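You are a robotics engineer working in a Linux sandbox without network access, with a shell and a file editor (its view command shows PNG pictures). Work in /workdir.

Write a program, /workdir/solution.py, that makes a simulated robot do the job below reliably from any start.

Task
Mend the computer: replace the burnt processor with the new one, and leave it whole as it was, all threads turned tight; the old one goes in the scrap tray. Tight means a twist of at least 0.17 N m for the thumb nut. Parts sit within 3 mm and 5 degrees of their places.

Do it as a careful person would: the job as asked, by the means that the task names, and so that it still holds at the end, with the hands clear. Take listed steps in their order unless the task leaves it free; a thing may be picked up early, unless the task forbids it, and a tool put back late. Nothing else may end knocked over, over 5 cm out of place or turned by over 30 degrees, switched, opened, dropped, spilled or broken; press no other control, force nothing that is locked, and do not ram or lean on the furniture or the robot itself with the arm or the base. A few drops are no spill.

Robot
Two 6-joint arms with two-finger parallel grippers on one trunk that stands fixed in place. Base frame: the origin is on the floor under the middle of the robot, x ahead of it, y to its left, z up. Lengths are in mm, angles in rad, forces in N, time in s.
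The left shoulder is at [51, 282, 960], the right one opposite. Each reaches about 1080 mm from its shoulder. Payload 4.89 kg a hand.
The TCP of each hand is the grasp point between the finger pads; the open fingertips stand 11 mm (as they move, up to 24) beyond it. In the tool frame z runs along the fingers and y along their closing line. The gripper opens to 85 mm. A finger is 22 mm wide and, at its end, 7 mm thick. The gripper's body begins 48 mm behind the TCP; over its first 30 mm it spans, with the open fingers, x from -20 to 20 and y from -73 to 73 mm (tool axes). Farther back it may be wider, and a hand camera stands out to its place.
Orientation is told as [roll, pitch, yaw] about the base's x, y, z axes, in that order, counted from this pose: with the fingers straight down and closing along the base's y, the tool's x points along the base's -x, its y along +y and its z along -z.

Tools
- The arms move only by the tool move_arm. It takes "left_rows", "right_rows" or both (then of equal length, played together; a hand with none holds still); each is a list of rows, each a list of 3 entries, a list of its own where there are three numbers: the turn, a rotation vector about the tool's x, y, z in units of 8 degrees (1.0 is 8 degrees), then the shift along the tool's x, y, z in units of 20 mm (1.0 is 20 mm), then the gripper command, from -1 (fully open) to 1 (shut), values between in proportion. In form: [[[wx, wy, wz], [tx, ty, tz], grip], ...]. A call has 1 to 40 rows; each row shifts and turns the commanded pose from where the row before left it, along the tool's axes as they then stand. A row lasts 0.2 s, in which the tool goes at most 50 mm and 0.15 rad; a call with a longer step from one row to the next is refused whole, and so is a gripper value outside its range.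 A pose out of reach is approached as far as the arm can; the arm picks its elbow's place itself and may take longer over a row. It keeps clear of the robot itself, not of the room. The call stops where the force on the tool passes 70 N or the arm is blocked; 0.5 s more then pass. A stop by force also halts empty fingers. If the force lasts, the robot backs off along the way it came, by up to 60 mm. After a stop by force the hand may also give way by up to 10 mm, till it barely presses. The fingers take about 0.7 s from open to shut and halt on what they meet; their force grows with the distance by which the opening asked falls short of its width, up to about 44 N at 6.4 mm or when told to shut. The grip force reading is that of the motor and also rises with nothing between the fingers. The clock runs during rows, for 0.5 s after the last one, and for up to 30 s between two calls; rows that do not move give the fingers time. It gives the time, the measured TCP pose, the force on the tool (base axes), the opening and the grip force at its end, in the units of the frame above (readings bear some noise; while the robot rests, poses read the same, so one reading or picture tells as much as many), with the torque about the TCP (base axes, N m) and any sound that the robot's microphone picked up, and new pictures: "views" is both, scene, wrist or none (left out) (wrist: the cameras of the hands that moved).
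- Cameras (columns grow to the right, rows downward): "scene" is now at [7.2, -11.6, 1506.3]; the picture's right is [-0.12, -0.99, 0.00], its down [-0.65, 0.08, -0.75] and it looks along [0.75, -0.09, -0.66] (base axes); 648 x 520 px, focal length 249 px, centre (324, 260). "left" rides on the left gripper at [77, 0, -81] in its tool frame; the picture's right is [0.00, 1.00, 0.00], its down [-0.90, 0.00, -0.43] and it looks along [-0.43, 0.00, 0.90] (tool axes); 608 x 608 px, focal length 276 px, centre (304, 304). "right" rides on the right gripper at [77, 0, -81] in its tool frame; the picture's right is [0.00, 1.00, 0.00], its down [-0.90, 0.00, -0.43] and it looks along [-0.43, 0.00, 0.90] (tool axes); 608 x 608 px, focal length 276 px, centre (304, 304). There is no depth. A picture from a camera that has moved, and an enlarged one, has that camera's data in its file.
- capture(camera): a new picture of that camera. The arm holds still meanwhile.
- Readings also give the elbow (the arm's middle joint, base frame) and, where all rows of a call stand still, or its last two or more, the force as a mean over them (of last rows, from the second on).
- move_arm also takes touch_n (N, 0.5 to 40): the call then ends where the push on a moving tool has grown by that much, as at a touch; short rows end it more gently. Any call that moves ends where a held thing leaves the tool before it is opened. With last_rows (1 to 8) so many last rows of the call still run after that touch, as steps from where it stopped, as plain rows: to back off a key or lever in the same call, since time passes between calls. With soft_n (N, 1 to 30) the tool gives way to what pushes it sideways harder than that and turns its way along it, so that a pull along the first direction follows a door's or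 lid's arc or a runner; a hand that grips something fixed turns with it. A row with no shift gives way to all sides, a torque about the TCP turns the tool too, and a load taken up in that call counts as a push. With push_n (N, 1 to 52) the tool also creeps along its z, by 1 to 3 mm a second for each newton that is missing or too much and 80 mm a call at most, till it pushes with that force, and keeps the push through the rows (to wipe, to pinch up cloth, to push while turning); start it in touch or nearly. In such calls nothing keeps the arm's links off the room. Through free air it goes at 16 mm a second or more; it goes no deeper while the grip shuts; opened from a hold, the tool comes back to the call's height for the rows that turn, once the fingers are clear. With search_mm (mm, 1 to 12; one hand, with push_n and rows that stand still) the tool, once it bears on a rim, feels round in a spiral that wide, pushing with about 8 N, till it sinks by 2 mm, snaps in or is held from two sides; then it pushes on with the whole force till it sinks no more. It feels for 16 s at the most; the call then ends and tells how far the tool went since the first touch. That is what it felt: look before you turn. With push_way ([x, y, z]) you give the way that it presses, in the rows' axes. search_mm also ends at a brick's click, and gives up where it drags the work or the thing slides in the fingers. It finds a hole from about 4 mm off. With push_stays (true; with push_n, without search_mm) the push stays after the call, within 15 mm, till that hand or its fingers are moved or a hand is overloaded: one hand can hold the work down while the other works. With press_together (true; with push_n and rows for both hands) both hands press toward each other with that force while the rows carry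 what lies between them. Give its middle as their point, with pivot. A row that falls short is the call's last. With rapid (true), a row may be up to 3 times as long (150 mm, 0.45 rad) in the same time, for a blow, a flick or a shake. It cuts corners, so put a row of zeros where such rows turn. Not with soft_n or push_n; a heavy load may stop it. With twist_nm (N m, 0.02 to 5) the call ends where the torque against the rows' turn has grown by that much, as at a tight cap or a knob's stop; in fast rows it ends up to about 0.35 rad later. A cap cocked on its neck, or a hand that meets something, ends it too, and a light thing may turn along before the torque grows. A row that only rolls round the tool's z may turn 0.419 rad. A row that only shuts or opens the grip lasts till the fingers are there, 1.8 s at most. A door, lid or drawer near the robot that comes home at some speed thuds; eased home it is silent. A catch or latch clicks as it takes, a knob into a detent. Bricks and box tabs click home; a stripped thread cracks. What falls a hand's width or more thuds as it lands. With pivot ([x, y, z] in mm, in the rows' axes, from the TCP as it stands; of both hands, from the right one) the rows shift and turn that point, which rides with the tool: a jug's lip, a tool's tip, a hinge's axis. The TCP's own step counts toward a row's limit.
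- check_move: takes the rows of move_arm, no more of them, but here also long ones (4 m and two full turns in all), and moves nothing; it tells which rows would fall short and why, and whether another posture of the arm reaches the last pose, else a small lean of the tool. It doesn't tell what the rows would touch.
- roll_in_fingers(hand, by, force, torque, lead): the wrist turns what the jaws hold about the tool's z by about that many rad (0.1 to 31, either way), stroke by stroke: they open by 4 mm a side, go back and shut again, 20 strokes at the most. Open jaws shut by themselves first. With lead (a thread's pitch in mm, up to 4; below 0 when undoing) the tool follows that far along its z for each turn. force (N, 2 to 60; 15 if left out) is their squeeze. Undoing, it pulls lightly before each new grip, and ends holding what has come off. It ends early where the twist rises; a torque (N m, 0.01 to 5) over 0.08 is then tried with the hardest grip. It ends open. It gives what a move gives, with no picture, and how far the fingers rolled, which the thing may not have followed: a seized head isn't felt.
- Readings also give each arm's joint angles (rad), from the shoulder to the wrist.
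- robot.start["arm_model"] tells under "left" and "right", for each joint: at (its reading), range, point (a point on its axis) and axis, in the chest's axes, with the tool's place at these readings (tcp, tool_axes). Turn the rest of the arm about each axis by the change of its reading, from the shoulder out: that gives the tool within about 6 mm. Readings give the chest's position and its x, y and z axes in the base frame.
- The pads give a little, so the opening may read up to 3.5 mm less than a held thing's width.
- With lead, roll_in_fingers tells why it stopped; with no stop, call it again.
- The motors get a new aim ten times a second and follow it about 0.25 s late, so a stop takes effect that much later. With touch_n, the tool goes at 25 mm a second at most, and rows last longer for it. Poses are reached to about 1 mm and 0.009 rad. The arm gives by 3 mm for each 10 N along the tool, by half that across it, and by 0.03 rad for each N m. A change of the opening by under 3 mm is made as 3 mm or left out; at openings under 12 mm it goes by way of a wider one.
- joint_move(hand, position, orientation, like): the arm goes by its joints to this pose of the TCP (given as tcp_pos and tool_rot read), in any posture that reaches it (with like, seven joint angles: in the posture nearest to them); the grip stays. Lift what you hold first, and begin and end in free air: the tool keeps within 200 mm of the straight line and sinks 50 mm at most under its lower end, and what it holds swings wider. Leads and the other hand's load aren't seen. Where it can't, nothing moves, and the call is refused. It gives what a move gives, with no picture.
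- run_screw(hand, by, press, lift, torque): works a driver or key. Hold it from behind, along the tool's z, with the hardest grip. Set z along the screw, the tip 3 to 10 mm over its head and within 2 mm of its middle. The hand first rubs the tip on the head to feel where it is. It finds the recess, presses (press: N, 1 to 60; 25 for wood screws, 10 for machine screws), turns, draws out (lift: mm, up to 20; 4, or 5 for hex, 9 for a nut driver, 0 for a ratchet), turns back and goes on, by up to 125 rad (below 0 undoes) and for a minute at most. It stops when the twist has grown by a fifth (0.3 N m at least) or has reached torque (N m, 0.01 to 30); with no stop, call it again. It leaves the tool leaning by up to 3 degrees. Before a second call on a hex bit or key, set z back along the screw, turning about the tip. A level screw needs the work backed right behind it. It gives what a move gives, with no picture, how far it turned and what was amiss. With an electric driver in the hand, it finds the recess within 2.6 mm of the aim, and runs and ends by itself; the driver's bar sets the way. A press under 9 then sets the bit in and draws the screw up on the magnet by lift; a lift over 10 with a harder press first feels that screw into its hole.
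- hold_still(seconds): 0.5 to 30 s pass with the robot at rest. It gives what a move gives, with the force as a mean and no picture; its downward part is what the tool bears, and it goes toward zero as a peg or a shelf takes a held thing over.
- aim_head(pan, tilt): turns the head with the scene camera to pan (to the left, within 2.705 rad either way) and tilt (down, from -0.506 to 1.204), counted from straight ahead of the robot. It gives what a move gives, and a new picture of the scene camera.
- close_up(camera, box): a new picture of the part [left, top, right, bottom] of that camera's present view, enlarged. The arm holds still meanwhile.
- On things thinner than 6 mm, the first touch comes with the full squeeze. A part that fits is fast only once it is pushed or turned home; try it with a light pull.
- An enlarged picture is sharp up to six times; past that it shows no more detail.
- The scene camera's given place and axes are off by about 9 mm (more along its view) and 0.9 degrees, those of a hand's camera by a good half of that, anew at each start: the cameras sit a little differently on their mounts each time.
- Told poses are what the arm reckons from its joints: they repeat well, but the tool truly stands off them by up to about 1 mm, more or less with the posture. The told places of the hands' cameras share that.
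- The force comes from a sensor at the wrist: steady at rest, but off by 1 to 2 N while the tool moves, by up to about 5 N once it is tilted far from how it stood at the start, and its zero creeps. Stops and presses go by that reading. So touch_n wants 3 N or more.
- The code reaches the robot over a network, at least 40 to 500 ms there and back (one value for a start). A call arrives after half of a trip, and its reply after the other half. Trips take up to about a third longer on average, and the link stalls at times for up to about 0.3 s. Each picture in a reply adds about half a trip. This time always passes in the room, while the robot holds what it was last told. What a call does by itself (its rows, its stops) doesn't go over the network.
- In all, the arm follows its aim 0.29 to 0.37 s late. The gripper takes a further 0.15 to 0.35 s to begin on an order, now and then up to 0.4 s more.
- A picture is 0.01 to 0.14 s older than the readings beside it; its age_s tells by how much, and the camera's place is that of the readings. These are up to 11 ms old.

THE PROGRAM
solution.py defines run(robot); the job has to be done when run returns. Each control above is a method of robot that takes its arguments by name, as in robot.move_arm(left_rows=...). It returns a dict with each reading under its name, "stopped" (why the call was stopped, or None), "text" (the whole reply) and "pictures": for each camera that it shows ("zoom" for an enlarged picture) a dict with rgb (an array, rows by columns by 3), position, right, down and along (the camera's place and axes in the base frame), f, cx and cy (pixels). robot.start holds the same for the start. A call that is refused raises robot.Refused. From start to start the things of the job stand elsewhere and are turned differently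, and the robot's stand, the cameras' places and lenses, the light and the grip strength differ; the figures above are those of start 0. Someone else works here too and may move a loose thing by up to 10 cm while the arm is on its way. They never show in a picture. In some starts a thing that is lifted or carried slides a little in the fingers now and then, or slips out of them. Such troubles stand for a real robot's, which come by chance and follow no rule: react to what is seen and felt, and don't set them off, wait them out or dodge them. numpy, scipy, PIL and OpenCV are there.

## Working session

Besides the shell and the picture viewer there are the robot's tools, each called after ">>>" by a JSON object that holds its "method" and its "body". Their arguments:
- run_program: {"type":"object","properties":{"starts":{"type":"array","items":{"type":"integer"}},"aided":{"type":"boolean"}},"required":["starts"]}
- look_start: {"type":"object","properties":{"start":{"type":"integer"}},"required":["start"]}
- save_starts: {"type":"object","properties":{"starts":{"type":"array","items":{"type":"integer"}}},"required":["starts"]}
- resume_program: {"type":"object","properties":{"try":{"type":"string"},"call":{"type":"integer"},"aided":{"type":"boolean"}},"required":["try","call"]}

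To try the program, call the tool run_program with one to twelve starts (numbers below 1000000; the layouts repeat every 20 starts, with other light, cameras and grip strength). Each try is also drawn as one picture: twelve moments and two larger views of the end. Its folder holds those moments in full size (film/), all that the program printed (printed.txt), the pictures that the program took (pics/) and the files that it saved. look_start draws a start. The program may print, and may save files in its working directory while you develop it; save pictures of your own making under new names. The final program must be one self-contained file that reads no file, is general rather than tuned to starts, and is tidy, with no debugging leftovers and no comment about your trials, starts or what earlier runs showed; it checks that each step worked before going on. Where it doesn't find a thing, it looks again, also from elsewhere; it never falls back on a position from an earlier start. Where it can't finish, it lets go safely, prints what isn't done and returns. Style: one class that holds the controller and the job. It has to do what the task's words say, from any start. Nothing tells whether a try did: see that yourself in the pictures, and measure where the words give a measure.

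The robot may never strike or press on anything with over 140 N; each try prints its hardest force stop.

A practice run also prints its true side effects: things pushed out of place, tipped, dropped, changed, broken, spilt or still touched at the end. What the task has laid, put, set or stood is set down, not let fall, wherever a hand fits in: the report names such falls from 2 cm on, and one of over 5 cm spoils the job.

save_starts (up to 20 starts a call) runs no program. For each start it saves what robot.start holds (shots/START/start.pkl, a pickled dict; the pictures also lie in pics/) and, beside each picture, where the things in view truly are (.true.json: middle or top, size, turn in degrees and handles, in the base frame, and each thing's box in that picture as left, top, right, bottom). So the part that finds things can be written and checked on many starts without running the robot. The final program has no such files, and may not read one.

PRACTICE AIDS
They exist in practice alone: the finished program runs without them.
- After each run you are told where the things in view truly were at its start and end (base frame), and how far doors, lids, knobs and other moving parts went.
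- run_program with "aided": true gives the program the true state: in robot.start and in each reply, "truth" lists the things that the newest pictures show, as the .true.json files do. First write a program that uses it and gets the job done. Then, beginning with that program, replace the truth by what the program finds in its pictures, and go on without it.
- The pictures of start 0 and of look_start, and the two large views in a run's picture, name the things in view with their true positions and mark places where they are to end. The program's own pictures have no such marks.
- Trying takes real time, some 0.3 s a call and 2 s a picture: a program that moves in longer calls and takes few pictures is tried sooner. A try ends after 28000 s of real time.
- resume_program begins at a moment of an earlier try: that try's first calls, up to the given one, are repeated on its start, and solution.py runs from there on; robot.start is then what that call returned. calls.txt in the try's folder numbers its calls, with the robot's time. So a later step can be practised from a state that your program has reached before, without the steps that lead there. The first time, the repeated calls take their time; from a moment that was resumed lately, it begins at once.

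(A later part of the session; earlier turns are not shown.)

```bash
cd /workdir; sed -n 420,860p dev/main.py
```

```text
        corners = np.array([(11, half, tip), (11, half + 7, tip), (11, half + 13, tip + 20),
                            (18, half + 30, tip + 45), (24, 73, 48), (30, 36, 48), (30, 0, 48),
                            (45, 40, 110), (60, 40, 260)])
        profile = np.linspace(corners[:-1], corners[1:], 3, endpoint=False).reshape(-1, 3)
        faces = [profile * (x, y, 1) for x in np.linspace(-1, 1, 5) for y in (-1, 1)]
        return np.concatenate(faces + [list(product((-60, -97), (-20, 0, 20), [58]))])

    @staticmethod
    def hull(kind, heights=(0, 1)):
        """Points on the underside and the top of the box round a part."""
        across = (np.linspace(-half, half, 2 + int(half / 4)) for half in kind.size[:2])
        return np.array(list(product(*across, kind.size[2] * np.array(heights))))

    def distances(self, points, *but):
        """For each obstacle and point: the level distance between them, and the height over it."""
        boxes = [(flat(), (0, 0), 0)] + [(pose, CHIP.size[:2], RAILS) for pose in self.stands]
        for thing in self.things:
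            if thing.pose is None or any(thing is other for other in (self.load, *but)):
                continue
            if thing is self.board:
                boxes += [(thing.pose @ flat((*at, 0)), half, top) for at, half, top in BOARD_BLOCKS]
            else:
                footing = flat((*thing.pose[:2, 3], 0), yaw_of(thing.pose))
                extent = abs(carried(inv(footing) @ thing.pose, self.hull(thing.kind))).max(0)
                boxes.append((footing, extent[:2], extent[2]))
        outside = np.array([abs(carried(inv(pose), points)[..., :2]) - half for pose, half, _ in boxes])
        return (norm(np.maximum(outside, 0), axis=-1) + np.minimum(outside.max(-1), 0),
                np.array([points[..., 2] - top for _, _, top in boxes]))

    def crowding(self, pose, thing):
        """How many obstacles the hand, open for the thing, comes near; those it meets count more."""
        points = carried(pose, self.hand_points(2 * thing.kind.size[0] + SPREAD))
        level, over = self.distances(points, thing)
        gaps = np.maximum(level, 3 * (over + 4)).min(1)
        sunk = max(-4 - points[:, 2].min(), 0) / 3
        return np.interp(gaps, (-6, -1, 1, 6), (4, 3, 1, 0)).sum() + sunk

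    def lift_needed(self, poses, floor):
        """How much higher each pose has to be for the hand and its load to pass over everything."""
        points = self.hand_points(self.gap())
        if self.load:
            points = np.r_[points, carried(self.hold, self.hull(self.load.kind))]
        points = np.array([carried(pose, points) for pose in poses])
        level, over = self.distances(points)
        lack = np.where(level < 20, 12 - over, 0).max((0, 2))
        return np.maximum(np.maximum(lack, floor - points[..., 2].min(1)), 0)

    def travel(self, goal):
        """Rise, pass over what lies between and come down to the goal; gives whether it got there."""
        self.anchor()
        path = self.between(self.aimed(), goal, 28)
        far = norm((goal - path[0])[:2, 3]) > 25 or norm(lean_of(goal) - lean_of(path[0])) > 0.5
        own = np.array([pose[2, 3] for pose in path])
        heights = own + self.lift_needed(path, 45 if far else 0)
        heights = np.minimum(np.maximum.accumulate(heights), np.maximum.accumulate(heights[::-1])[::-1])
        index = np.arange(len(path))
        heights = (heights - 22 * abs(index[:, None] - index)).max(1)
        path = [raised(pose, lift) for pose, lift in zip(path, heights - own)]
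        stop = heights[0] - own[0] > 1 and self.line(path[0], 20)
        stop = stop or self.follow(path[1:] + path[-1:] * SETTLING)
        if not stop and heights[-1] - own[-1] > 1:
            stop = self.line(goal, 5, touch_n=6)
        return not stop

    def withdraw(self):
        self.travel(self.base[self.hand] @ flat((540, 430 * SIDES[self.hand], 1030)))

    def use(self, hand):
        if hand != self.hand:
            self.withdraw()
            self.hand = hand

    # ---------------------------------------------------------------- seeing

    @staticmethod
    def view_of(picture):
        axes = np.column_stack([picture[key] for key in ('right', 'down', 'along')])
        return SimpleNamespace(rgb=np.asarray(picture['rgb'], np.float32), f=picture['f'],
                               centre=np.array([picture['cx'], picture['cy']], float),
                               pose=frame(picture['position'], Rotation.from_matrix(axes).as_rotvec()))

    def placed(self, picture):
        """The view in a picture by the hand in use, with the camera's pose in the mat's frame."""
        view, (before, after) = self.view_of(picture), self.sight[self.hand]
        view.told, view.pose = view.pose, before @ view.pose @ after
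        return view

    def capture(self):
        return self.placed(self.robot.capture(camera=self.hand)['pictures'][self.hand])

    def close_up(self, kind, pose, margin):
        """An enlarged picture, by the hand in use, of the place where a part should be."""
        lens = self.lens[self.hand]
        lens.pose = self.where() @ self.mount[self.hand]
        corners = list(product(*((-h - margin, h + margin) for h in kind.size[:2]), (0, kind.size[2])))
        spots = self.pixels(lens, carried(pose, corners))
        width = min(lens.rgb.shape[:2])
        side = int(np.clip(np.ptp(spots, axis=0).max(), width / 6, width))
        left, top = np.clip((spots.min(0) + spots.max(0) - side) / 2, 0, width - side).astype(int).tolist()
        reply = self.robot.close_up(camera=self.hand, box=[left, top, left + side, top + side])
        return self.placed(reply['pictures']['zoom'])

    @staticmethod
    def pixels(view, points):
        local = (points - view.pose[:3, 3]) @ view.pose[:3, :3]
        return view.centre + view.f * local[..., :2] / np.maximum(local[..., 2:], 1.0)

    @staticmethod
    def on_plane(view, pixels, z):
        rays = np.c_[(pixels - view.centre) / view.f, np.ones(len(pixels))] @ view.pose[:3, :3].T
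        return view.pose[:3, 3] + rays * (z - view.pose[2, 3]) / np.minimum(rays[:, 2:], -1e-3)

    @staticmethod
    def sample(view, pixels):
        where = (pixels.reshape(len(pixels), -1, 2) - 0.5).astype(np.float32)
        values = cv2.remap(view.rgb, where, None, cv2.INTER_LINEAR, borderMode=cv2.BORDER_REPLICATE)
        return values.reshape(pixels.shape[:-1] + (3,))

    @staticmethod
    def is_blue(rgb):
        red, green, blue = np.moveaxis(rgb, -1, 0)
        return (blue - red > 0.2 * blue) & (blue > 1.1 * green) & (blue > 50)

    @staticmethod
    def peaks(profiles, steps):
        """Where along each profile it is highest, between its samples, and how high it is there."""
        inner = profiles[:, 1:-1]
        summits = np.where((inner >= profiles[:, :-2]) & (inner > profiles[:, 2:]), inner, 0)
        index, rows = summits.argmax(1), np.arange(len(profiles))
        before, top, after = (profiles[rows, index + k] for k in range(3))
        shift = np.clip(0.5 * (before - after) / (before - 2 * top + after - 1e-9), -1, 1)
        return steps[index + 1] + shift * (steps[1] - steps[0]), summits[rows, index]

    def tint(self, view, pose, points):
        return np.median(self.sample(view, self.pixels(view, carried(pose, points))), axis=0) + 1

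    @staticmethod
    def outline(view, kind, pose):
        """The points of the edges that the camera sees, and their directions, in the part's frame."""
        to_eye = carried(inv(pose), view.pose[:3, 3]) - kind.edges[:, 0]
        along, one, other = np.einsum('nij,nj->in', kind.edges[:, 1:], to_eye) / norm(to_eye, axis=1)
        seen = (one * other < 0) | (np.minimum(one, other) > 1.1)
        seen &= abs(along) < (0.9 if kind.name == 'chip' else 0.75)
        seen[0] |= not seen.any()
        return kind.edges[seen, 0], kind.edges[seen, 1]

    def match(self, view, kind, variants, span, cell):
        """Slide each pose variant over a level square. Gives (score, pose) pairs, best first."""
        eye, top = view.pose[:3, 3], np.median(kind.edges[kind.edges[:, 2, 2] > -1, 0, 2])
        plane = np.median([pose[2, 3] for pose in variants]) + top
        drawings = []
        for pose in variants:
            points, ways = self.outline(view, kind, pose)
            some = slice(None, None, 1 + len(points) // 160)
            ends = (self.on_plane(view, self.pixels(view, carried(pose, p[some])), plane)[:, :2]
                    for p in (points, points + ways))
            drawings.append(tuple(ends))
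        steps = int(span / cell)
        drawn = np.concatenate([points for points, _ in drawings])
        corner = drawn.min(0) - (steps + 1) * cell
        count = ((drawn.max(0) - corner) / cell).astype(int) + steps + 3
        x, y = corner[:, None, None] + np.indices(count) * cell
        blur = 0.4 * cell * view.f / (eye[2] - plane)
        smooth = SimpleNamespace(rgb=cv2.GaussianBlur(view.rgb, (0, 0), blur))
        image = self.sample(smooth, self.pixels(view, np.dstack([x, y, 0 * x + plane])))
        dx, dy = (cv2.Sobel(image, -1, *order) / 8 for order in ((0, 1), (1, 0)))
        xx, yy, xy = (cv2.GaussianBlur((a * b).sum(2), (0, 0), 0.8)
                      for a, b in ((dx, dx), (dy, dy), (dx, dy)))
        angles = np.arange(16, dtype=np.float32)[:, None, None] * np.float32(np.pi / 8)
        fits = ((yy - xx) * np.cos(angles) - 2 * xy * np.sin(angles)) / (xx + yy + 80)
        windows = sliding_window_view(fits, (2 * steps + 1,) * 2, axis=(1, 2))
        found = []
        for pose, (points, ahead) in zip(variants, drawings):
            row, column = np.round((points - corner) / cell).astype(int).T - steps
            way = np.round(np.arctan2(*(ahead - points).T[::-1]) * 16 / np.pi).astype(int) % 16
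            scores = windows[way, row, column].mean(0)
            for _ in range(2):
                peak = np.array(np.unravel_index(scores.argmax(), scores.shape))
                shift = (peak - steps) * cell * (eye[2] - pose[2, 3] - top) / (eye[2] - plane)
                found.append((scores.max(), flat((*shift, 0)) @ pose))
                scores[tuple(map(slice, np.maximum(peak - 8, 0), peak + 9))] = 0
        return sorted(found, key=first, reverse=True)

    def trace(self, view, kind, pose, reach):
        """Look for each edge point up to reach mm across its edge."""
        points, ways = self.outline(view, kind, pose)
        spots = self.pixels(view, carried(pose, points))
        along = self.pixels(view, carried(pose, points + ways)) - spots
        along /= norm(along, axis=1, keepdims=True) + 1e-9
        across = along[:, ::-1] * (1, -1)
        scale = view.f / np.clip(norm(carried(pose, points).mean(0) - view.pose[:3, 3]), 40, 1000)
        sharpness = max(1.0, 0.16 * scale)
        steps = np.arange(-1, 1.001, 0.5 / (reach * scale + 3)) * (reach * scale + 3)
        strip = (spots[:, None, None] + across[:, None, None] * steps[:, None, None]
                 + along[:, None, None] * np.linspace(-0.6, 0.6, 5)[:, None] * scale)
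        slope = gaussian_filter1d(self.sample(view, strip).mean(2), 2 * sharpness, 1, order=1)
        contrast = norm(slope, axis=2) * 5 * sharpness
        nearness = np.exp(-0.5 * (steps / (reach * scale)) ** 2)
        offset, strength = self.peaks(np.sqrt(contrast) * nearness, steps)
        inside = ((spots > 6) & (spots < np.array(view.rgb.shape[1::-1]) - 6)).all(1)
        good = inside & (strength ** 2 > 12)
        return SimpleNamespace(view=view, points=points[good], across=across[good] / scale,
                               spots=(spots + across * offset[:, None])[good], slack=max(0.35, 0.5 / scale),
                               tried=max(inside.sum(), 0.6 * len(points), 30))

    def misses(self, trace, pose):
        spots = self.pixels(trace.view, carried(pose, trace.points))
        return ((spots - trace.spots) * trace.across).sum(1)

    def fit(self, views, kind, pose, free=LEVEL_AXES, reaches=(2.0, 1.0, 0.6)):
        """Adjust the free axes of the pose (x, y, z and the turns about them) to the edges seen.

        Gives the pose and, for the worst view, the share of the edges that lie where it says.
        """
        free = [axis for axis in free if axis != 5 or kind.period]
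        units = np.array([1, 1, 1, 0.02, 0.02, 0.02])

        def moved(values):
            change = np.zeros(6)
            change[free] = values
            return pose @ frame(*np.split(change * units, 2))

        def errors(values):
            trial = moved(values)
            return np.concatenate([self.misses(trace, trial) for trace in traces] + [0.02 * values])

        for reach in reaches:
            traces = [self.trace(view, kind, pose, reach) for view in views]
            pose = moved(least_squares(errors, np.zeros(len(free)), loss='cauchy',
                                       f_scale=reach / 4, max_nfev=15).x)
        return pose, min((abs(self.misses(t, pose)) < t.slack).sum() / t.tried for t in traces)

    def judged(self, views, kind, pose):
        """A sighting with the support of its worst view, each view being allowed a small shift."""
        fits = [self.fit([view], kind, pose, (0, 1), (1.0, 0.6)) for view in views]
        support = min(share * (norm((own - pose)[:3, 3]) < 1.4) for own, share in fits)
        return sighting(kind, pose, support, views)

    def refine(self, views, kind, pose):
        """Fit a pose: flat and on a known level, unless the views clearly show it otherwise."""
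        upright = flat(pose[:3, 3], yaw_of(pose))
        if kind in (BOARD, SOCKET):
            return self.judged(views, kind, self.fit(views, kind, raised(upright, -pose[2, 3]))[0])
        floating = self.fit(views, kind, upright, UPRIGHT_AXES)[0]
        leaning = self.fit(views, kind, pose, ALL_AXES)[0]
        poses = [floating] + [leaning] * int(norm(lean_of(leaning)) > 0.06)
        for start, slack in ((floating, 1.5),) if len(views) > 1 else ((floating, 3.0), (upright, 3.0)):
            step = min(kind.levels - start[2, 3], key=abs)
            if abs(step) < slack:
                poses.append(self.fit(views, kind, raised(start, step))[0])
        return likeliest(self.judged(views, kind, pose) for pose in poses)[0]

    def ranged(self, seen, view):
        """The pose on a sighting's line of sight that a second view bears out best."""
        def agreement(pose):
            trace = self.trace(view, seen.kind, pose, 1.0)
            return (abs(self.misses(trace, pose)) < 0.7).sum() / trace.tried

        if seen.odds == seen.support:
            return seen.pose
        ray = (seen.views[0].pose - seen.pose)[:3, 3]
        return max((flat(ray * rise / ray[2]) @ seen.pose for rise in np.arange(-12, 13, 1.5)), key=agreement)

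    def turned_to_mark(self, view, kind, pose):
        """The pose, turned by quarters till the yellow mark is where it belongs; None if unclear."""
        turned = [pose @ flat(yaw=quarters * np.pi / 2) for quarters in range(4)]
        tints = np.array([self.tint(view, option, MARKS[kind.name]) for option in turned])
        yellowness = (tints[:, :2].min(1) - tints[:, 2]) / tints.max(1)
        return turned[yellowness.argmax()] if np.diff(np.sort(yellowness))[-1] > 0.2 else None

    def has_colours(self, thing, view, kind, pose):
        def tint(rows):
            return self.tint(view, body, np.array(rows)[:, 0])

        body = pose @ kind.body
        eye = carried(inv(body), view.pose[:3, 3])
        facing = eye[2] / norm(eye)
        if kind.name == 'chip':
            border, lid, middle = (tint(oblong(half, half, z * (facing > 0), corner=0.4 * half))
                                   for half, z in ((18.2, 2), (14, 6), (3, 6)))
            if facing < 0:
                face = self.sample(view, self.pixels(view, carried(body, 0.9 * self.hull(CHIP, [0]))))
                alike = np.ptp(np.log(np.percentile(face.sum(1) + 3, (8, 92)))) < 0.7
            elif thing is self.new:
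                alike = lid[0] > 1.3 * border[0] and np.ptp(lid) < 0.35 * lid.max()
            else:
                alike = lid.sum() > max(1.2 * border.sum(), middle.sum())
            red, green, blue = border
            coloured = green > red if thing is self.new else red > green and 1.14 * red + blue > 2 * green
            return alike and coloured and abs(facing) > 0.25
        if kind.name == 'fan':
            z = np.interp(facing, (-0.2, 0.2), (0, 12))
            hub, casing = tint(ring(5, z)), tint(ring(24.3, z))
            return (np.ptp(casing) < 0.3 * casing.max() + 15
                    and (abs(facing) < 0.2 or (hub.sum() > 1.15 * casing.sum()) == (facing > 0)))
        if kind.name == 'bar':
            red, green, _ = tint(oblong(4, 28, 6) if facing > 0.5 else oblong(0.5, 28, 3.5))
            return red > 1.28 * green
        if kind.name == 'nut':
            steel = tint(ring(8, 14.7) if facing > 0.5 else ring(9.5, 4.7) if facing < -0.5 else ring(5, 9.7))
            return np.ptp(steel) < 0.5 * steel.max()
        if kind.name == 'cooler':
            red, green, _ = tint(oblong(20, 20, 12) + oblong(10, 10, 18))
            return red > 1.17 * green
        if kind is TRAY:
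            red, green, blue = tint(oblong(41, 48.5, 22, corner=12))
            return min(red, green) > 1.08 * blue and red > 0.85 * green
        return True

    def stray_copper(self, view, body):
        """How much copper shows just outside the cooler's silhouette, as a share of that.

        Its many fins lend support to wrong poses too, but those leave some of it uncovered.
        """
        if not hasattr(view, 'copper'):
            red, green, blue = cv2.split(cv2.resize(view.rgb, None, None, 0.25, 0.25, cv2.INTER_AREA))
            view.copper = (red > 1.3 * green) & (red > 1.5 * blue) & (green > blue)
        covered = np.zeros(view.copper.shape, np.uint8)
        for corners in COOLER_BULK:
            spots = np.clip(self.pixels(view, carried(body, corners)) / 4, -999, 999).astype(np.int32)
            cv2.fillConvexPoly(covered, cv2.convexHull(spots), 1)
        width = 3 + int(0.45 * np.sqrt(covered.sum()))
        band = cv2.dilate(covered, np.ones((width, width))) > covered
        return view.copper[band].sum() / max(covered.sum(), 1)

    def may_be(self, thing, seen):
        return (-15 < seen.pose[2, 3] < STUD_TOP + 15 and not self.is_other(thing, seen.kind, seen.pose)
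                and not (thing.fallen and len(seen.views) > 1 and self.is_absurd(thing, seen))
                and all(self.has_colours(thing, view, seen.kind, seen.pose) for view in seen.views))

    def is_other(self, thing, kind, pose):
        """Whether the thing's twin is known to be at this pose."""
        return any(other is not thing and other.kinds[0] is thing.kinds[0] and other.pose is not None
                   and norm((middle_of(other.kind, other.pose) - middle_of(kind, pose)) * (1, 1, 0.3)) < 8
                   for other in self.things)

    def is_absurd(self, thing, seen):
        """Whether the thing would hang in the air, or be half inside of something solid, if it lay so."""
        points = carried(seen.pose, self.hull(seen.kind))
        return (min(points[:, 2].min(), np.maximum(*self.distances(points, thing)).min()) > 12
                or (np.maximum(*self.distances(points, thing, self.tray)) < -4).mean(1).max() > 0.45)

    @staticmethod
    def flattest(thing, body):
        """Of the shapes and poses that tell how the thing's body lies, those that lean least."""
        turns = np.arange(0, 2 * np.pi - 0.01, thing.kinds[0].period or np.pi / 36)
        return max(((kind, body @ flat(yaw=turn) @ inv(kind.body)) for kind in thing.kinds for turn in turns),
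                   key=lambda option: option[1][2, 2].round(6))

    def candidates(self, thing, view, kind, guess, heights, span, cell, leans=(0,)):
        """The likeliest poses round a guess, at any turn and at these heights and leans."""
        count = max(1, int(kind.period * norm(kind.size[:2]) / (2.2 * cell))) | 1
        yaws = yaw_of(guess) + kind.period * (np.arange(count) - count // 2) / count
        tips = [frame(turn=(*(lean * way), 0)) for lean in leans for way in circle(8 if lean else 1)]
        turned = [flat(yaw=yaw) @ tip for yaw in yaws for tip in tips]
        eye = (view.pose - guess)[:3, 3]
        turned = [pose for pose in turned if pose[:3, 2] @ eye > 0.55 * norm(eye)] or turned
        variants = [flat((*guess[:2, 3], z)) @ pose for z in heights for pose in turned]
        poses = []
        for score, pose in self.match(view, kind, variants, span, cell):
            alike = sum(norm((pose - other)[:2, 3]) < 10 for other in poses)
            if score > 0.3 and len(poses) < 4 and alike < 3 and not self.is_other(thing, kind, pose):
                poses.append(pose)
        return poses

    def best_fit(self, thing, view, kind, poses):
        """The best sighting, in a list, that the view bears out from one of these poses."""
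        found = []
        for pose in poses:
            if norm(lean_of(pose)) > 0.1:
                pose = self.fit([view], kind, pose, ALL_AXES, (4.0, 2.0))[0]
            elif pose[2, 3] not in kind.levels:
                pose = self.fit([view], kind, pose, UPRIGHT_AXES, (2.0, 1.2))[0]
            seen = self.refine([view], kind, pose)
            if seen.support > 0.6 and self.may_be(thing, seen):
                found.append(seen)
                if seen.odds > 0.8:
                    break
        return likeliest(found)[:1]

    def recognise(self, thing, view, guess):
        """The ways in which the thing may lie near the guess in a close view."""
        anywhere = np.arange(-7, STUD_TOP + 10, 12) if thing in self.parts else [0]
        stages = [[(guess.kind, [guess.pose[2, 3]], 14, 1.2 if thing is self.board else 0.7)],
                  [(thing.kind, anywhere, 32, 1.2)]]
        if thing.fallen:
            stages = [stages[0] + [(kind, (0, CIRCUIT_BOARD), 40, 1.0) for kind in thing.kinds],
                      [(kind, anywhere, 40, 1.2) for kind in thing.kinds],
                      [(kind, anywhere[1::2], 40, 1.5, (0.3, 0.6)) for kind in thing.kinds]]
            steep = {'chip': (0.9, 1.2), 'cooler': (0.9,)}.get(thing.kind.name)
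            if steep:
                stages.append([(kind, anywhere[1:6:2], 40, 1.5, steep) for kind in thing.kinds])
        found = []
        for searches in stages:
            for kind, *search in searches:
                poses = self.candidates(thing, view, kind, guess.pose, *search)
                found += self.best_fit(thing, view, kind, poses)
            if any(seen.odds > 0.74 for seen in found):
                break
        for seen in found:
            if thing is self.new and seen.kind is CHIP:
                seen.pose = self.turned_to_mark(view, CHIP, seen.pose)
        return [seen for seen in found if seen.pose is not None]

    def vantage(self, point, distance, earlier=()):
        """Bring a hand camera to look down on a point, from another side than earlier views did."""
        def bearing(camera):
            return (camera[:3, 3] - point) / norm(camera[:3, 3] - point)

        options = []
        for hand in [self.hand] if self.load else SIDES:
            toward = carried(self.base[hand], (60, 420 * SIDES[hand], 0))[:2] - point[:2]
            axis = np.array([-toward[1], toward[0], 0]) / norm(toward)
            stand_off = flat((77 - (0.12 if self.load else 0.28) * distance, 0, distance - 81))
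            poses = [frame(point, lean * axis) @ flat(yaw=yaw) @ stand_off
                     for lean in (0, 0.2, 0.4, 0.6) for yaw in np.arange(8) * np.pi / 4]
            for pose, lift in zip(poses, self.lift_needed(poses, 70)):
                pose = raised(pose, lift)
                reach, winding = self.posture(hand, pose)
                parallax = min([0.4] + [norm(bearing(pose @ self.mount[hand]) - bearing(view.pose))
                                        for view in earlier])
                if reach > 5 and abs(winding) < WRIST_RANGE - 0.3:
                    options.append((60 * norm(lean_of(pose)) + 5 * abs(np.sin(2 * yaw_of(pose)))
                                    + self.effort(hand, pose) - 0.3 * min(reach, 70) - 120 * parallax,
                                    hand, pose))
        if not options:
            return False
        _, hand, pose = min(options, key=first)
        self.use(hand)
        self.travel(pose)
        return True

    def confirm(self, thing, sightings, least):
        """Note how the thing lies, if one of these sightings has enough support; gives whether so."""
        for seen in likeliest(sightings)[:1]:
            if seen.support > least:
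                thing.kind, thing.pose = self.flattest(thing, seen.pose @ seen.kind.body)
                thing.views = seen.views[-2:]
                thing.fallen &= thing.kind is not thing.kinds[0] or seen.odds < seen.support
                return True
        return False
```

```bash
cd /workdir; sed -n 860,1250p dev/main.py
```

```text
        return False

    def is_still_there(self, thing):
        """Take a last look. Less of the outline will do if it has failed to show before."""
        seen = self.refine(thing.views + [self.close_up(thing.kind, thing.pose, 6)], thing.kind, thing.pose)
        there = self.confirm(thing, [seen], max(0.5 - 0.07 * thing.unseen, 0.3))
        thing.unseen = 0 if there else thing.unseen + 1
        return there

    def inspect(self, thing, guess, looks=1):
        """Look closely at where the thing should be, till views from two sides agree on its pose."""
        taken, found = [], []
        while len(taken) < (5 if found else looks):
            middle = (25, -10, 16) if thing is self.board else (0, 0, guess.kind.size[2])
            if not self.vantage(carried(guess.pose, middle), 260 if thing is self.board else 180, taken):
                break
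            view = self.close_up(guess.kind, guess.pose, 45 if thing.fallen else 10 if found else 26)
            latest = self.recognise(thing, view, guess)
            pairs = [self.refine([seen.views[0], other], seen.kind, self.ranged(seen, other))
                     for seen, other in [*product(found, [view]), *product(latest, taken[-1:])]]
            pairs = [seen for seen in pairs if self.may_be(thing, seen)]
            if self.confirm(thing, pairs, 0.66 if thing.fallen else 0.6):
                return True
            taken.append(view)
            found = likeliest(found + latest)[:6]
            guess = found[0] if found else guess
        return False

    def sightings(self, thing, view, yaw, leans):
        """Where and how in a wide picture the thing may lie."""
        middle = self.on_plane(view, view.centre[None] - (0, 0.35 * view.f), 0)[0]
        for kind, offset in product(thing.kinds if thing.fallen else [thing.kind],
                                    product((-100, 0, 100), repeat=2)):
            guess = flat(middle + (*offset, 0), yaw)
            low = thing not in self.parts or not self.is_on_board(guess, 60)
            heights = (0,) if low else (0, 22, 45, 70)
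            for pose in self.candidates(thing, view, kind, guess, heights, 54, 1.5, leans)[:2]:
                free = ALL_AXES if any(leans) else LEVEL_AXES if low else UPRIGHT_AXES
                seen = sighting(kind, *self.fit([view], kind, pose, free, (2.5, 1.5)), [view])
                if self.may_be(thing, seen):
                    yield seen

    def search(self, thing, views, yaw=0.0, leans=(0,)):
        """Look over wide pictures for the thing, and closely at what may be it, the likeliest first."""
        found, tried = [], []
        for count, view in enumerate(views):
            found += self.sightings(thing, view, yaw, leans)
            for seen in likeliest(found):
                if (seen.odds > max(0.85 - 0.04 * count, 0.5)
                        and all(norm((seen.pose - other)[:2, 3]) > 8 for other in tried)):
                    tried.append(seen.pose)
                    if self.inspect(thing, seen):
                        return True
        return False

    def locate(self, thing):
        """Find the thing where it was last or may have fallen, or else anywhere on and round the mat."""
        last = np.eye(4) if thing.pose is None else thing.pose
        if self.search(thing, self.overviews) if thing.pose is None else self.inspect(thing, thing, 2):
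            return
        print('Looking for the %s.' % thing.name)
        if any(self.inspect(thing, sighting(thing.kind, pose), 2)
               for pose in thing.trail if norm((pose - last)[:2, 3]) > 20):
            return
        stations = [last[:2, 3]] + sorted(product((-150, 0, 150), range(-300, 301, 150)),
                                          key=lambda station: norm(station - last[:2, 3]))
        for distance, leans in ((290, (0,)), (220, (0,)), (220, (0.5,)))[:3 if thing in self.parts else 2]:
            views = (self.capture() for station in stations if self.vantage(np.r_[station, 0.0], distance))
            if self.search(thing, views, yaw_of(last), leans):
                return
            thing.fallen = thing in self.parts
        raise RuntimeError('the %s is nowhere to be seen' % thing.name)

    def is_on_board(self, pose, margin=0):
        return (self.board.pose is not None
                and abs(carried(inv(self.board.pose), pose[:3, 3])[:2] - (25, -10)).max() < 95 + margin)

    # ---------------------------------------------------------------- calibrating

    def blue_patches(self, view):
        """The pixels of the blue patches in a view, the largest first."""
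        blue = self.is_blue(cv2.GaussianBlur(view.rgb, (0, 0), 1)).astype(np.uint8)
        _, labels, stats, _ = cv2.connectedComponentsWithStats(blue)
        return [np.argwhere(labels == label)[:, ::-1] + 0.5
                for label in 1 + np.argsort(-stats[1:, cv2.CC_STAT_AREA])[:8]]

    def as_mat(self, view, patch, tolerance):
        """The pose in the base frame of a patch that has the mat's shape, or None."""
        eye = view.pose[:3, 3]
        points = self.on_plane(view, patch, eye[2] - 750)
        middle, sides, angle = cv2.minAreaRect(points[:, :2].astype(np.float32))
        scales = 2 * MAT / np.maximum(np.sort(sides), 1)
        if abs(scales[0] / scales[1] - 1) > tolerance or not 0.7 < scales[1] < 1.4:
            return None
        yaw = wrapped(np.radians(angle) + np.pi / 2 * (sides[0] > sides[1]), np.pi)
        return flat(eye + (np.r_[middle, eye[2] - 750] - eye) * scales[1], yaw)

    def find_mat(self):
        for pan, tilt in ((0, 0.75), (0.3, 0.65), (-0.3, 0.65), (0, 0.95), (0, 0.5)):
            wide = self.view_of(self.robot.aim_head(pan=pan, tilt=tilt)['pictures']['scene'])
            for patch in self.blue_patches(wide):
                if self.as_mat(wide, patch, 0.25) is None:
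                    continue
                box = np.clip([patch.min(0) - 10, patch.max(0) + 10], 0, wide.rgb.shape[1::-1])
                reply = self.robot.close_up(camera='scene', box=box.astype(int).ravel().tolist())
                close = self.view_of(reply['pictures']['zoom'])
                for part in self.blue_patches(close)[:1]:
                    mat = self.as_mat(close, part, 0.1)
                    if mat is not None:
                        return mat
        raise RuntimeError('the work mat is nowhere to be seen')

    def fix_on_grid(self, view):
        """Set the view's pose by the lines printed on the mat; gives whether they were clear."""
        xs, ys = (np.arange(12.5 - half, half, 12.5) for half in (150, 275))
        lines = np.array([(x, y, 1, 0) for x in xs for y in ys if y % GRID and not x % GRID]
                         + [(x, y, 0, 1) for y in ys for x in xs if x % GRID and not y % GRID])
        points, normals = (np.c_[pair, np.zeros(len(lines))] for pair in (lines[:, :2], lines[:, 2:]))
        start = view.pose

        def errors(change):
            view.pose = start @ frame(change[:3], change[3:] / 200)
            misses = ((self.on_plane(view, spots, 0) - points[seen]) * normals[seen]).sum(1)
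            return misses * 200 / norm(points[seen] - start[:3, 3], axis=1)

        for reach in (18, 8, 3, 2):
            steps = np.arange(-reach - 3, reach + 3.01, 0.25)
            strips = self.pixels(view, points[:, None, None] + normals[:, None, None] * steps[:, None, None]
                                 + normals[:, None, None, (1, 0, 2)] * np.arange(-5, 6)[:, None])
            colours = self.sample(view, strips)
            brightness = np.log(colours.mean(2)[..., :2].sum(-1) + 5)
            ridges = -gaussian_filter1d(brightness, 3, 1, order=2, mode='nearest')
            offsets, strength = self.peaks(ridges[:, 12:-12], steps[12:-12])
            seen = ((self.is_blue(colours).mean((1, 2)) > 0.97)
                    & ((strips > 0) & (strips < view.rgb.shape[1::-1])).all((1, 2, 3)))
            if seen.sum() < 40:
                return False
            seen &= strength > 0.5 * np.median(strength[seen])
            spots = self.pixels(view, (points + normals * offsets[:, None])[seen])
            change = np.zeros(6)
            for scale in (reach / 3, reach / 10):
                change = least_squares(errors, change, loss='cauchy', f_scale=scale).x
            misses = errors(change)
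            start = view.pose
        return np.percentile(abs(misses), 70) < 0.2

    @staticmethod
    def linked(told, views, before, after):
        """The fixed poses, near these, that turn told poses into those of the views; and the miss."""
        def adjusted(change):
            return (frame(change[:3], change[3:6] / 200) @ before,
                    after @ frame(change[6:9], change[9:] / 200))

        def errors(change):
            head, tail = adjusted(change)
            misses = [twist_of(inv(view.pose @ ahead) @ head @ pose @ tail @ ahead)
                      for pose, view in zip(told, views)]
            return np.r_[(np.array(misses) * (1, 1, 1, 150, 150, 150)).ravel(),
                         change[:6] / 400, change[6:] / 100]

        ahead = flat((0, 0, 200))
        best = least_squares(errors, np.zeros(12), loss='soft_l1', f_scale=0.3)
        return adjusted(best.x), np.percentile(abs(best.fun), 80)

    def calibrate(self, hand):
        """Learn from the mat's grid where this arm stands and how its camera sits on the hand.

        Gives the pictures taken for it.
        """
        self.use(hand)
        side, nominal, told, views = SIDES[hand], self.mount[hand], [], []
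        self.sight[hand] = self.base[hand], np.eye(4)
        self.travel(flat((-40, 150 * side, 190)))
        view = self.capture()
        for patch in self.blue_patches(view)[:1]:
            points = self.on_plane(view, patch, 0)[:, :2] * (-1, side)
            excess = (np.percentile(points, 99.9, axis=0) - MAT) * (-1, side)
            self.base[hand] = flat((*-excess, 0)) @ self.base[hand]
        rough = self.base[hand]
        self.sight[hand] = rough, np.eye(4)
        for (x, y, z), (roll, pitch), yaw in STANCES:
            pose = frame((x, y * side, z), (roll * side, pitch, 0)) @ flat(yaw=yaw * side)
            if self.spare(hand, raised(pose, -40)) > 0 and self.travel(pose):
                view = self.capture()
                if self.fix_on_grid(view):
                    told, views = told + [self.told(hand)], views + [view]
                    (self.base[hand], self.mount[hand]), _ = self.linked(told, views, rough, nominal)
                    self.sight[hand], miss = self.linked([v.told for v in views], views, rough, np.eye(4))
        if len(views) < 4 or miss > 0.8:
            raise RuntimeError('the %s camera could not be calibrated on the mat' % hand)
        return views

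    # ---------------------------------------------------------------- handling

    def place_of(self, thing):
        """Where a part belongs. The fan goes by the cooler, which has some play on the studs."""
        cooler, fan = self.stack[:2]
        if thing is fan and self.is_seated(cooler):
            return cooler.pose @ inv(cooler.home) @ fan.home
        return self.seat @ thing.home

    def is_seated(self, thing, tolerance=1.5):
        """Whether a part was last seen in its place in the computer; tolerance is for its height."""
        pose = inv(self.seat @ thing.home) @ thing.pose
        return (thing.kind is thing.kinds[0] and norm(pose[:2, 3]) < 2.4
                and (thing.kind is NUT or abs(yaw_of(pose)) < 0.065)
                and abs(carried(pose, self.hull(thing.kind, [0]))[:, 2]).max() < tolerance)

    def is_on_stud(self, thing):
        x, y, z = carried(inv(self.seat), thing.pose[:3, 3])
        return thing.kind is NUT and np.hypot(x, abs(y) - STUD) < 2.4 and NUT.level - 3 < z < STUD_TOP - 1.8

    def grasp(self, kind, yaw, tilt, inset=0.0):
        """The hand's pose in a part's frame; tilt is its turn about the closing line."""
        return (flat((0, inset, kind.tip + 11 * abs(np.sin(tilt))), yaw) @ frame(turn=(0, tilt, 0))
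                @ flat((0, 0, self.fingertips(2 * kind.size[0]))))

    def grasps(self, thing):
        """The grasps to carry a thing by, as it lies."""
        kind, seated = thing.kind, self.is_seated(thing, 8)
        yaws = np.arange(4) * np.pi / 2
        if not kind.period:
            yaws = np.arange(12) * np.pi / 6
        elif seated or kind.size[0] != kind.size[1]:
            yaws = yaws[1::2]
        steps = 0 if seated else min(4 + int(norm(lean_of(thing.pose)) / 0.2), 8)
        grasps = [self.grasp(kind, *angles) for angles in product(yaws, 0.15 * np.arange(-steps, steps + 1))]
        return [grasp for grasp in grasps if norm(lean_of(thing.pose @ grasp)) < 0.7]

    def rated(self, thing, pose, grasps):
        """The grasps on a thing at this pose that a hand reaches: (cost, hand, grasp), best first."""
        options = []
        for grasp, hand in product(grasps, SIDES):
            holding = pose @ grasp
            spare = self.spare(hand, holding)
            if spare > 0:
                misses = sum((abs(holding[:3, 1] @ tried[:3, 1]) > 0.95)
                             + (used == hand) * (holding[:3, 0] @ tried[:3, 0] > 0.99)
                             for used, tried in thing.missed)
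                cost = (75 * (norm(lean_of(grasp)) + norm(lean_of(holding))) + self.effort(hand, holding)
                        + 50 * self.crowding(holding, thing) + self.strain(spare) + 25 * misses)
                options.append((cost, hand, grasp))
        return sorted(options, key=first)

    def turning_grasps(self, kind):
        return [self.grasp(kind, side * np.pi / 2, 0) for side in (-1, 1)] if kind.inset is None else [
            self.grasp(kind, np.pi / 2, STEEP, kind.inset)]

    def turning_cost(self, thing, pose):
        """How awkward it is to take hold of a fallen thing at this pose so as to turn it over."""
        return min([300] + [cost - 150 * norm(lean_of(grasp))
                            for cost, _, grasp in self.rated(thing, pose, self.turning_grasps(thing.kind))])

    def best_goal(self, thing, hand, hold, goals):
        """Of (cost, pose) goals for a thing held so, the best that the hand reaches, or None."""
        options = []
        for cost, goal in goals:
            pose = goal @ inv(hold)
            spare = self.spare(hand, pose)
            if spare > 0:
                options.append((cost + 2 * abs(self.posture(hand, pose)[1]) + self.strain(spare), goal))
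        options = [(cost + 50 * self.crowding(goal @ inv(hold), thing), goal)
                   for cost, goal in sorted(options, key=first)[:10]]
        return min(options, key=first, default=None)

    def plan(self, thing, goals, grasps):
        """The hand and grasp that serve best to bring the thing to one of the goals, or None."""
        options = []
        for cost, hand, grasp in self.rated(thing, thing.pose, grasps)[:24]:
            goal = self.best_goal(thing, hand, inv(grasp), goals)
            if goal is not None:
                options.append((cost + goal[0], hand, grasp))
        return min(options, key=first)[1:] if options else None

    def plan_fitting(self, part):
        """Plan to put a part in its place, by an upright grasp that closes across the studs' line."""
        yaws = np.arange(8) * np.pi / 4 if part.kind is NUT else [0]
        grasps = [grasp for grasp in self.grasps(part)
                  if grasp[2, 2] > 0.999 and (part.kind is NUT or abs((part.home @ grasp)[0, 1]) > 0.9)
                  and self.crowding(part.pose @ grasp, part) < 2.5]
        return self.plan(part, [(0, self.place_of(part) @ flat(yaw=yaw)) for yaw in yaws], grasps)

    def free_spots(self, thing):
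        """Places on the mat with room round them, near the computer and in reach, with their costs.

        The best one for the cooler is kept free for it. Nuts, which roll, keep off the table's edge.
        """
        kind, yaw, cooler = thing.kind, yaw_of(self.seat), self.stack[0]
        margin = SimpleNamespace(size=kind.size + (14, 14 if kind.size[1] < 22 else 6, 0))
        if kind is not thing.kinds[0]:
            margin.size[:2] = margin.size[:2].max()
        poses = [flat((x, y, 0), yaw) for x in range(-130, 131, 15) for y in range(-245, 246, 15)]
        points = np.array([carried(pose, self.hull(margin, [0])) for pose in poses])
        middles = points.mean(1)
        level, over = self.distances(points, thing)
        rooms = np.min([(level - 0.35 * np.maximum(-over, kind.size[2])).min((0, 2)),
                        (MAT - abs(points[..., :2])).min((1, 2)) + 12,
                        norm(points - self.stands[0][:3, 3], axis=2).min(1) - 60], axis=0)
        if thing is not cooler and self.is_seated(cooler):
            kept = min(self.free_spots(cooler), key=first)[1]
            outside = abs(carried(inv(kept), points)) - COOLER.size - 20
            rooms = np.minimum(rooms, outside[..., :2].max(2).min(1))
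        costs = (0.12 * norm(middles - self.seat[:3, 3], axis=1) + 0.004 * kind.size[2] * middles[:, 0]
                 + 0.5 * (kind.name == 'nut') * np.maximum(-80 - middles[:, 0], 0)
                 - 5 * np.minimum(rooms, 6 if kind is thing.kinds[0] else 25))
        roomy, spots = rooms > min(-5, rooms.max() - 6), []
        for side in (-1, 1):
            for k in [k for k in np.argsort(costs) if roomy[k] and middles[k, 1] * side > 0][:16:2]:
                spares = [self.spare(hand, raised(poses[k], 30)) for hand in SIDES]
                spots.append((costs[k] - 5 * (min(spares) > 10) + 20 * (max(spares) < 10), poses[k]))
        return spots

    def free_places(self, thing):
        """Goals on the mat; for a thing that has fallen over, such as suit turning it up again."""
        kind, spots = thing.kind, self.free_spots(thing)
        if kind is not thing.kinds[0]:
            return [(cost + self.turning_cost(thing, pose @ flat(yaw=turn)), pose @ flat(yaw=turn))
                    for cost, pose in spots for turn in np.arange(8) * np.pi / 4]
        turns = (0, np.pi) + (np.pi / 2, -np.pi / 2) * int(kind.size[0] == kind.size[1])
        return [(cost + 20 * abs(turn), pose @ flat(yaw=turn)) for cost, pose in spots for turn in turns]

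    def righting_places(self, thing):
        """Goals on the mat at which a fallen thing is turned toward upright."""
        turned = frame(turn=thing.kind.righting)
        corners = carried(turned, self.hull(thing.kind))
        turned[:3, 3] = -np.r_[corners.mean(0)[:2], corners[:, 2].min()]
        return [(cost, pose @ flat(yaw=turn) @ turned)
                for cost, pose in self.free_spots(thing) for turn in np.arange(8) * np.pi / 4]

    def tray_places(self):
        """Goals in the tray; the farther off it stands, the more the hand has to lean."""
        return [(100 * abs(lean) + 10 * abs(np.cos(yaw)),
                 self.tray.pose @ flat((0, 0, TRAY_FLOOR + 20 * abs(np.sin(lean))), yaw)
                 @ frame(turn=(lean, 0, 0)))
                for yaw in np.arange(4) * np.pi / 2 for lean in np.linspace(-0.6, 0.6, 13)]

    def grip(self, thing, hand, grasp, winding=None):
        """Close the fingers on the thing after a last look at it; gives whether they have it."""
        kind = thing.kind
        width = 2 * kind.size[0]

        def grasping():
            pose = thing.pose @ grasp
            return pose if winding is None else self.wound(hand, pose, winding)

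        self.use(hand)
        self.opening[hand] = width + SPREAD
        if self.travel(raised(grasping(), kind.size[2] - kind.tip + 14)):
            if not self.is_still_there(thing) or thing.kind is not kind:
                return False
            self.line_up(grasping())
            if self.lower(grasping()) < 2.5:
                self.fingers(0)
                if abs(self.gap() - width) < 2:
                    self.load, self.hold = thing, inv(self.where()) @ thing.pose
                    self.hold[1, 3], thing.missed, thing.trail = 0, [], []
                    return True
                self.fingers(width + SPREAD)
        thing.missed.append((hand, grasping()))
        return False

    def release(self):
        thing, self.load = self.load, None
        thing.pose = self.where() @ self.hold
        self.fingers(2 * thing.kind.size[0] + SPREAD)

    def pick(self, thing, hand, grasp):
        """Take the thing up, off its thread or out of its guides; gives whether it is held."""
        threaded = self.is_on_stud(thing)
        if not self.grip(thing, hand, grasp, -WRIST_RANGE if threaded else None):
            return False
        stuck = threaded and not self.unscrew()
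        if not stuck:
            guided = self.is_on_board(thing.pose)
            height = max(thing.kind.level + thing.kind.entry - thing.pose[2, 3], 0) * guided + 6
            stuck = self.line(raised(self.aimed(), height), 4, touch_n=PULL)
        if stuck and self.load:
            self.release()
        return self.load is not None

    def check_hold(self):
        """See how the load sits in the fingers now, as it may have slid or tipped in them."""
        def odds(option):
            hold, support = option
            tipped = norm((hold - self.hold)[:3, 2]) > 0.01
            return support - abs(hold - self.hold)[:3, 3] @ (0.05, 0.1, 0.01) - 0.12 * tipped

        kind = self.load.kind
        view = self.close_up(kind, self.where() @ self.hold, 10)
        view.pose = self.mount[self.hand]
        pad = flat((0, 0, 6 - self.fingertips(self.gap())))
```

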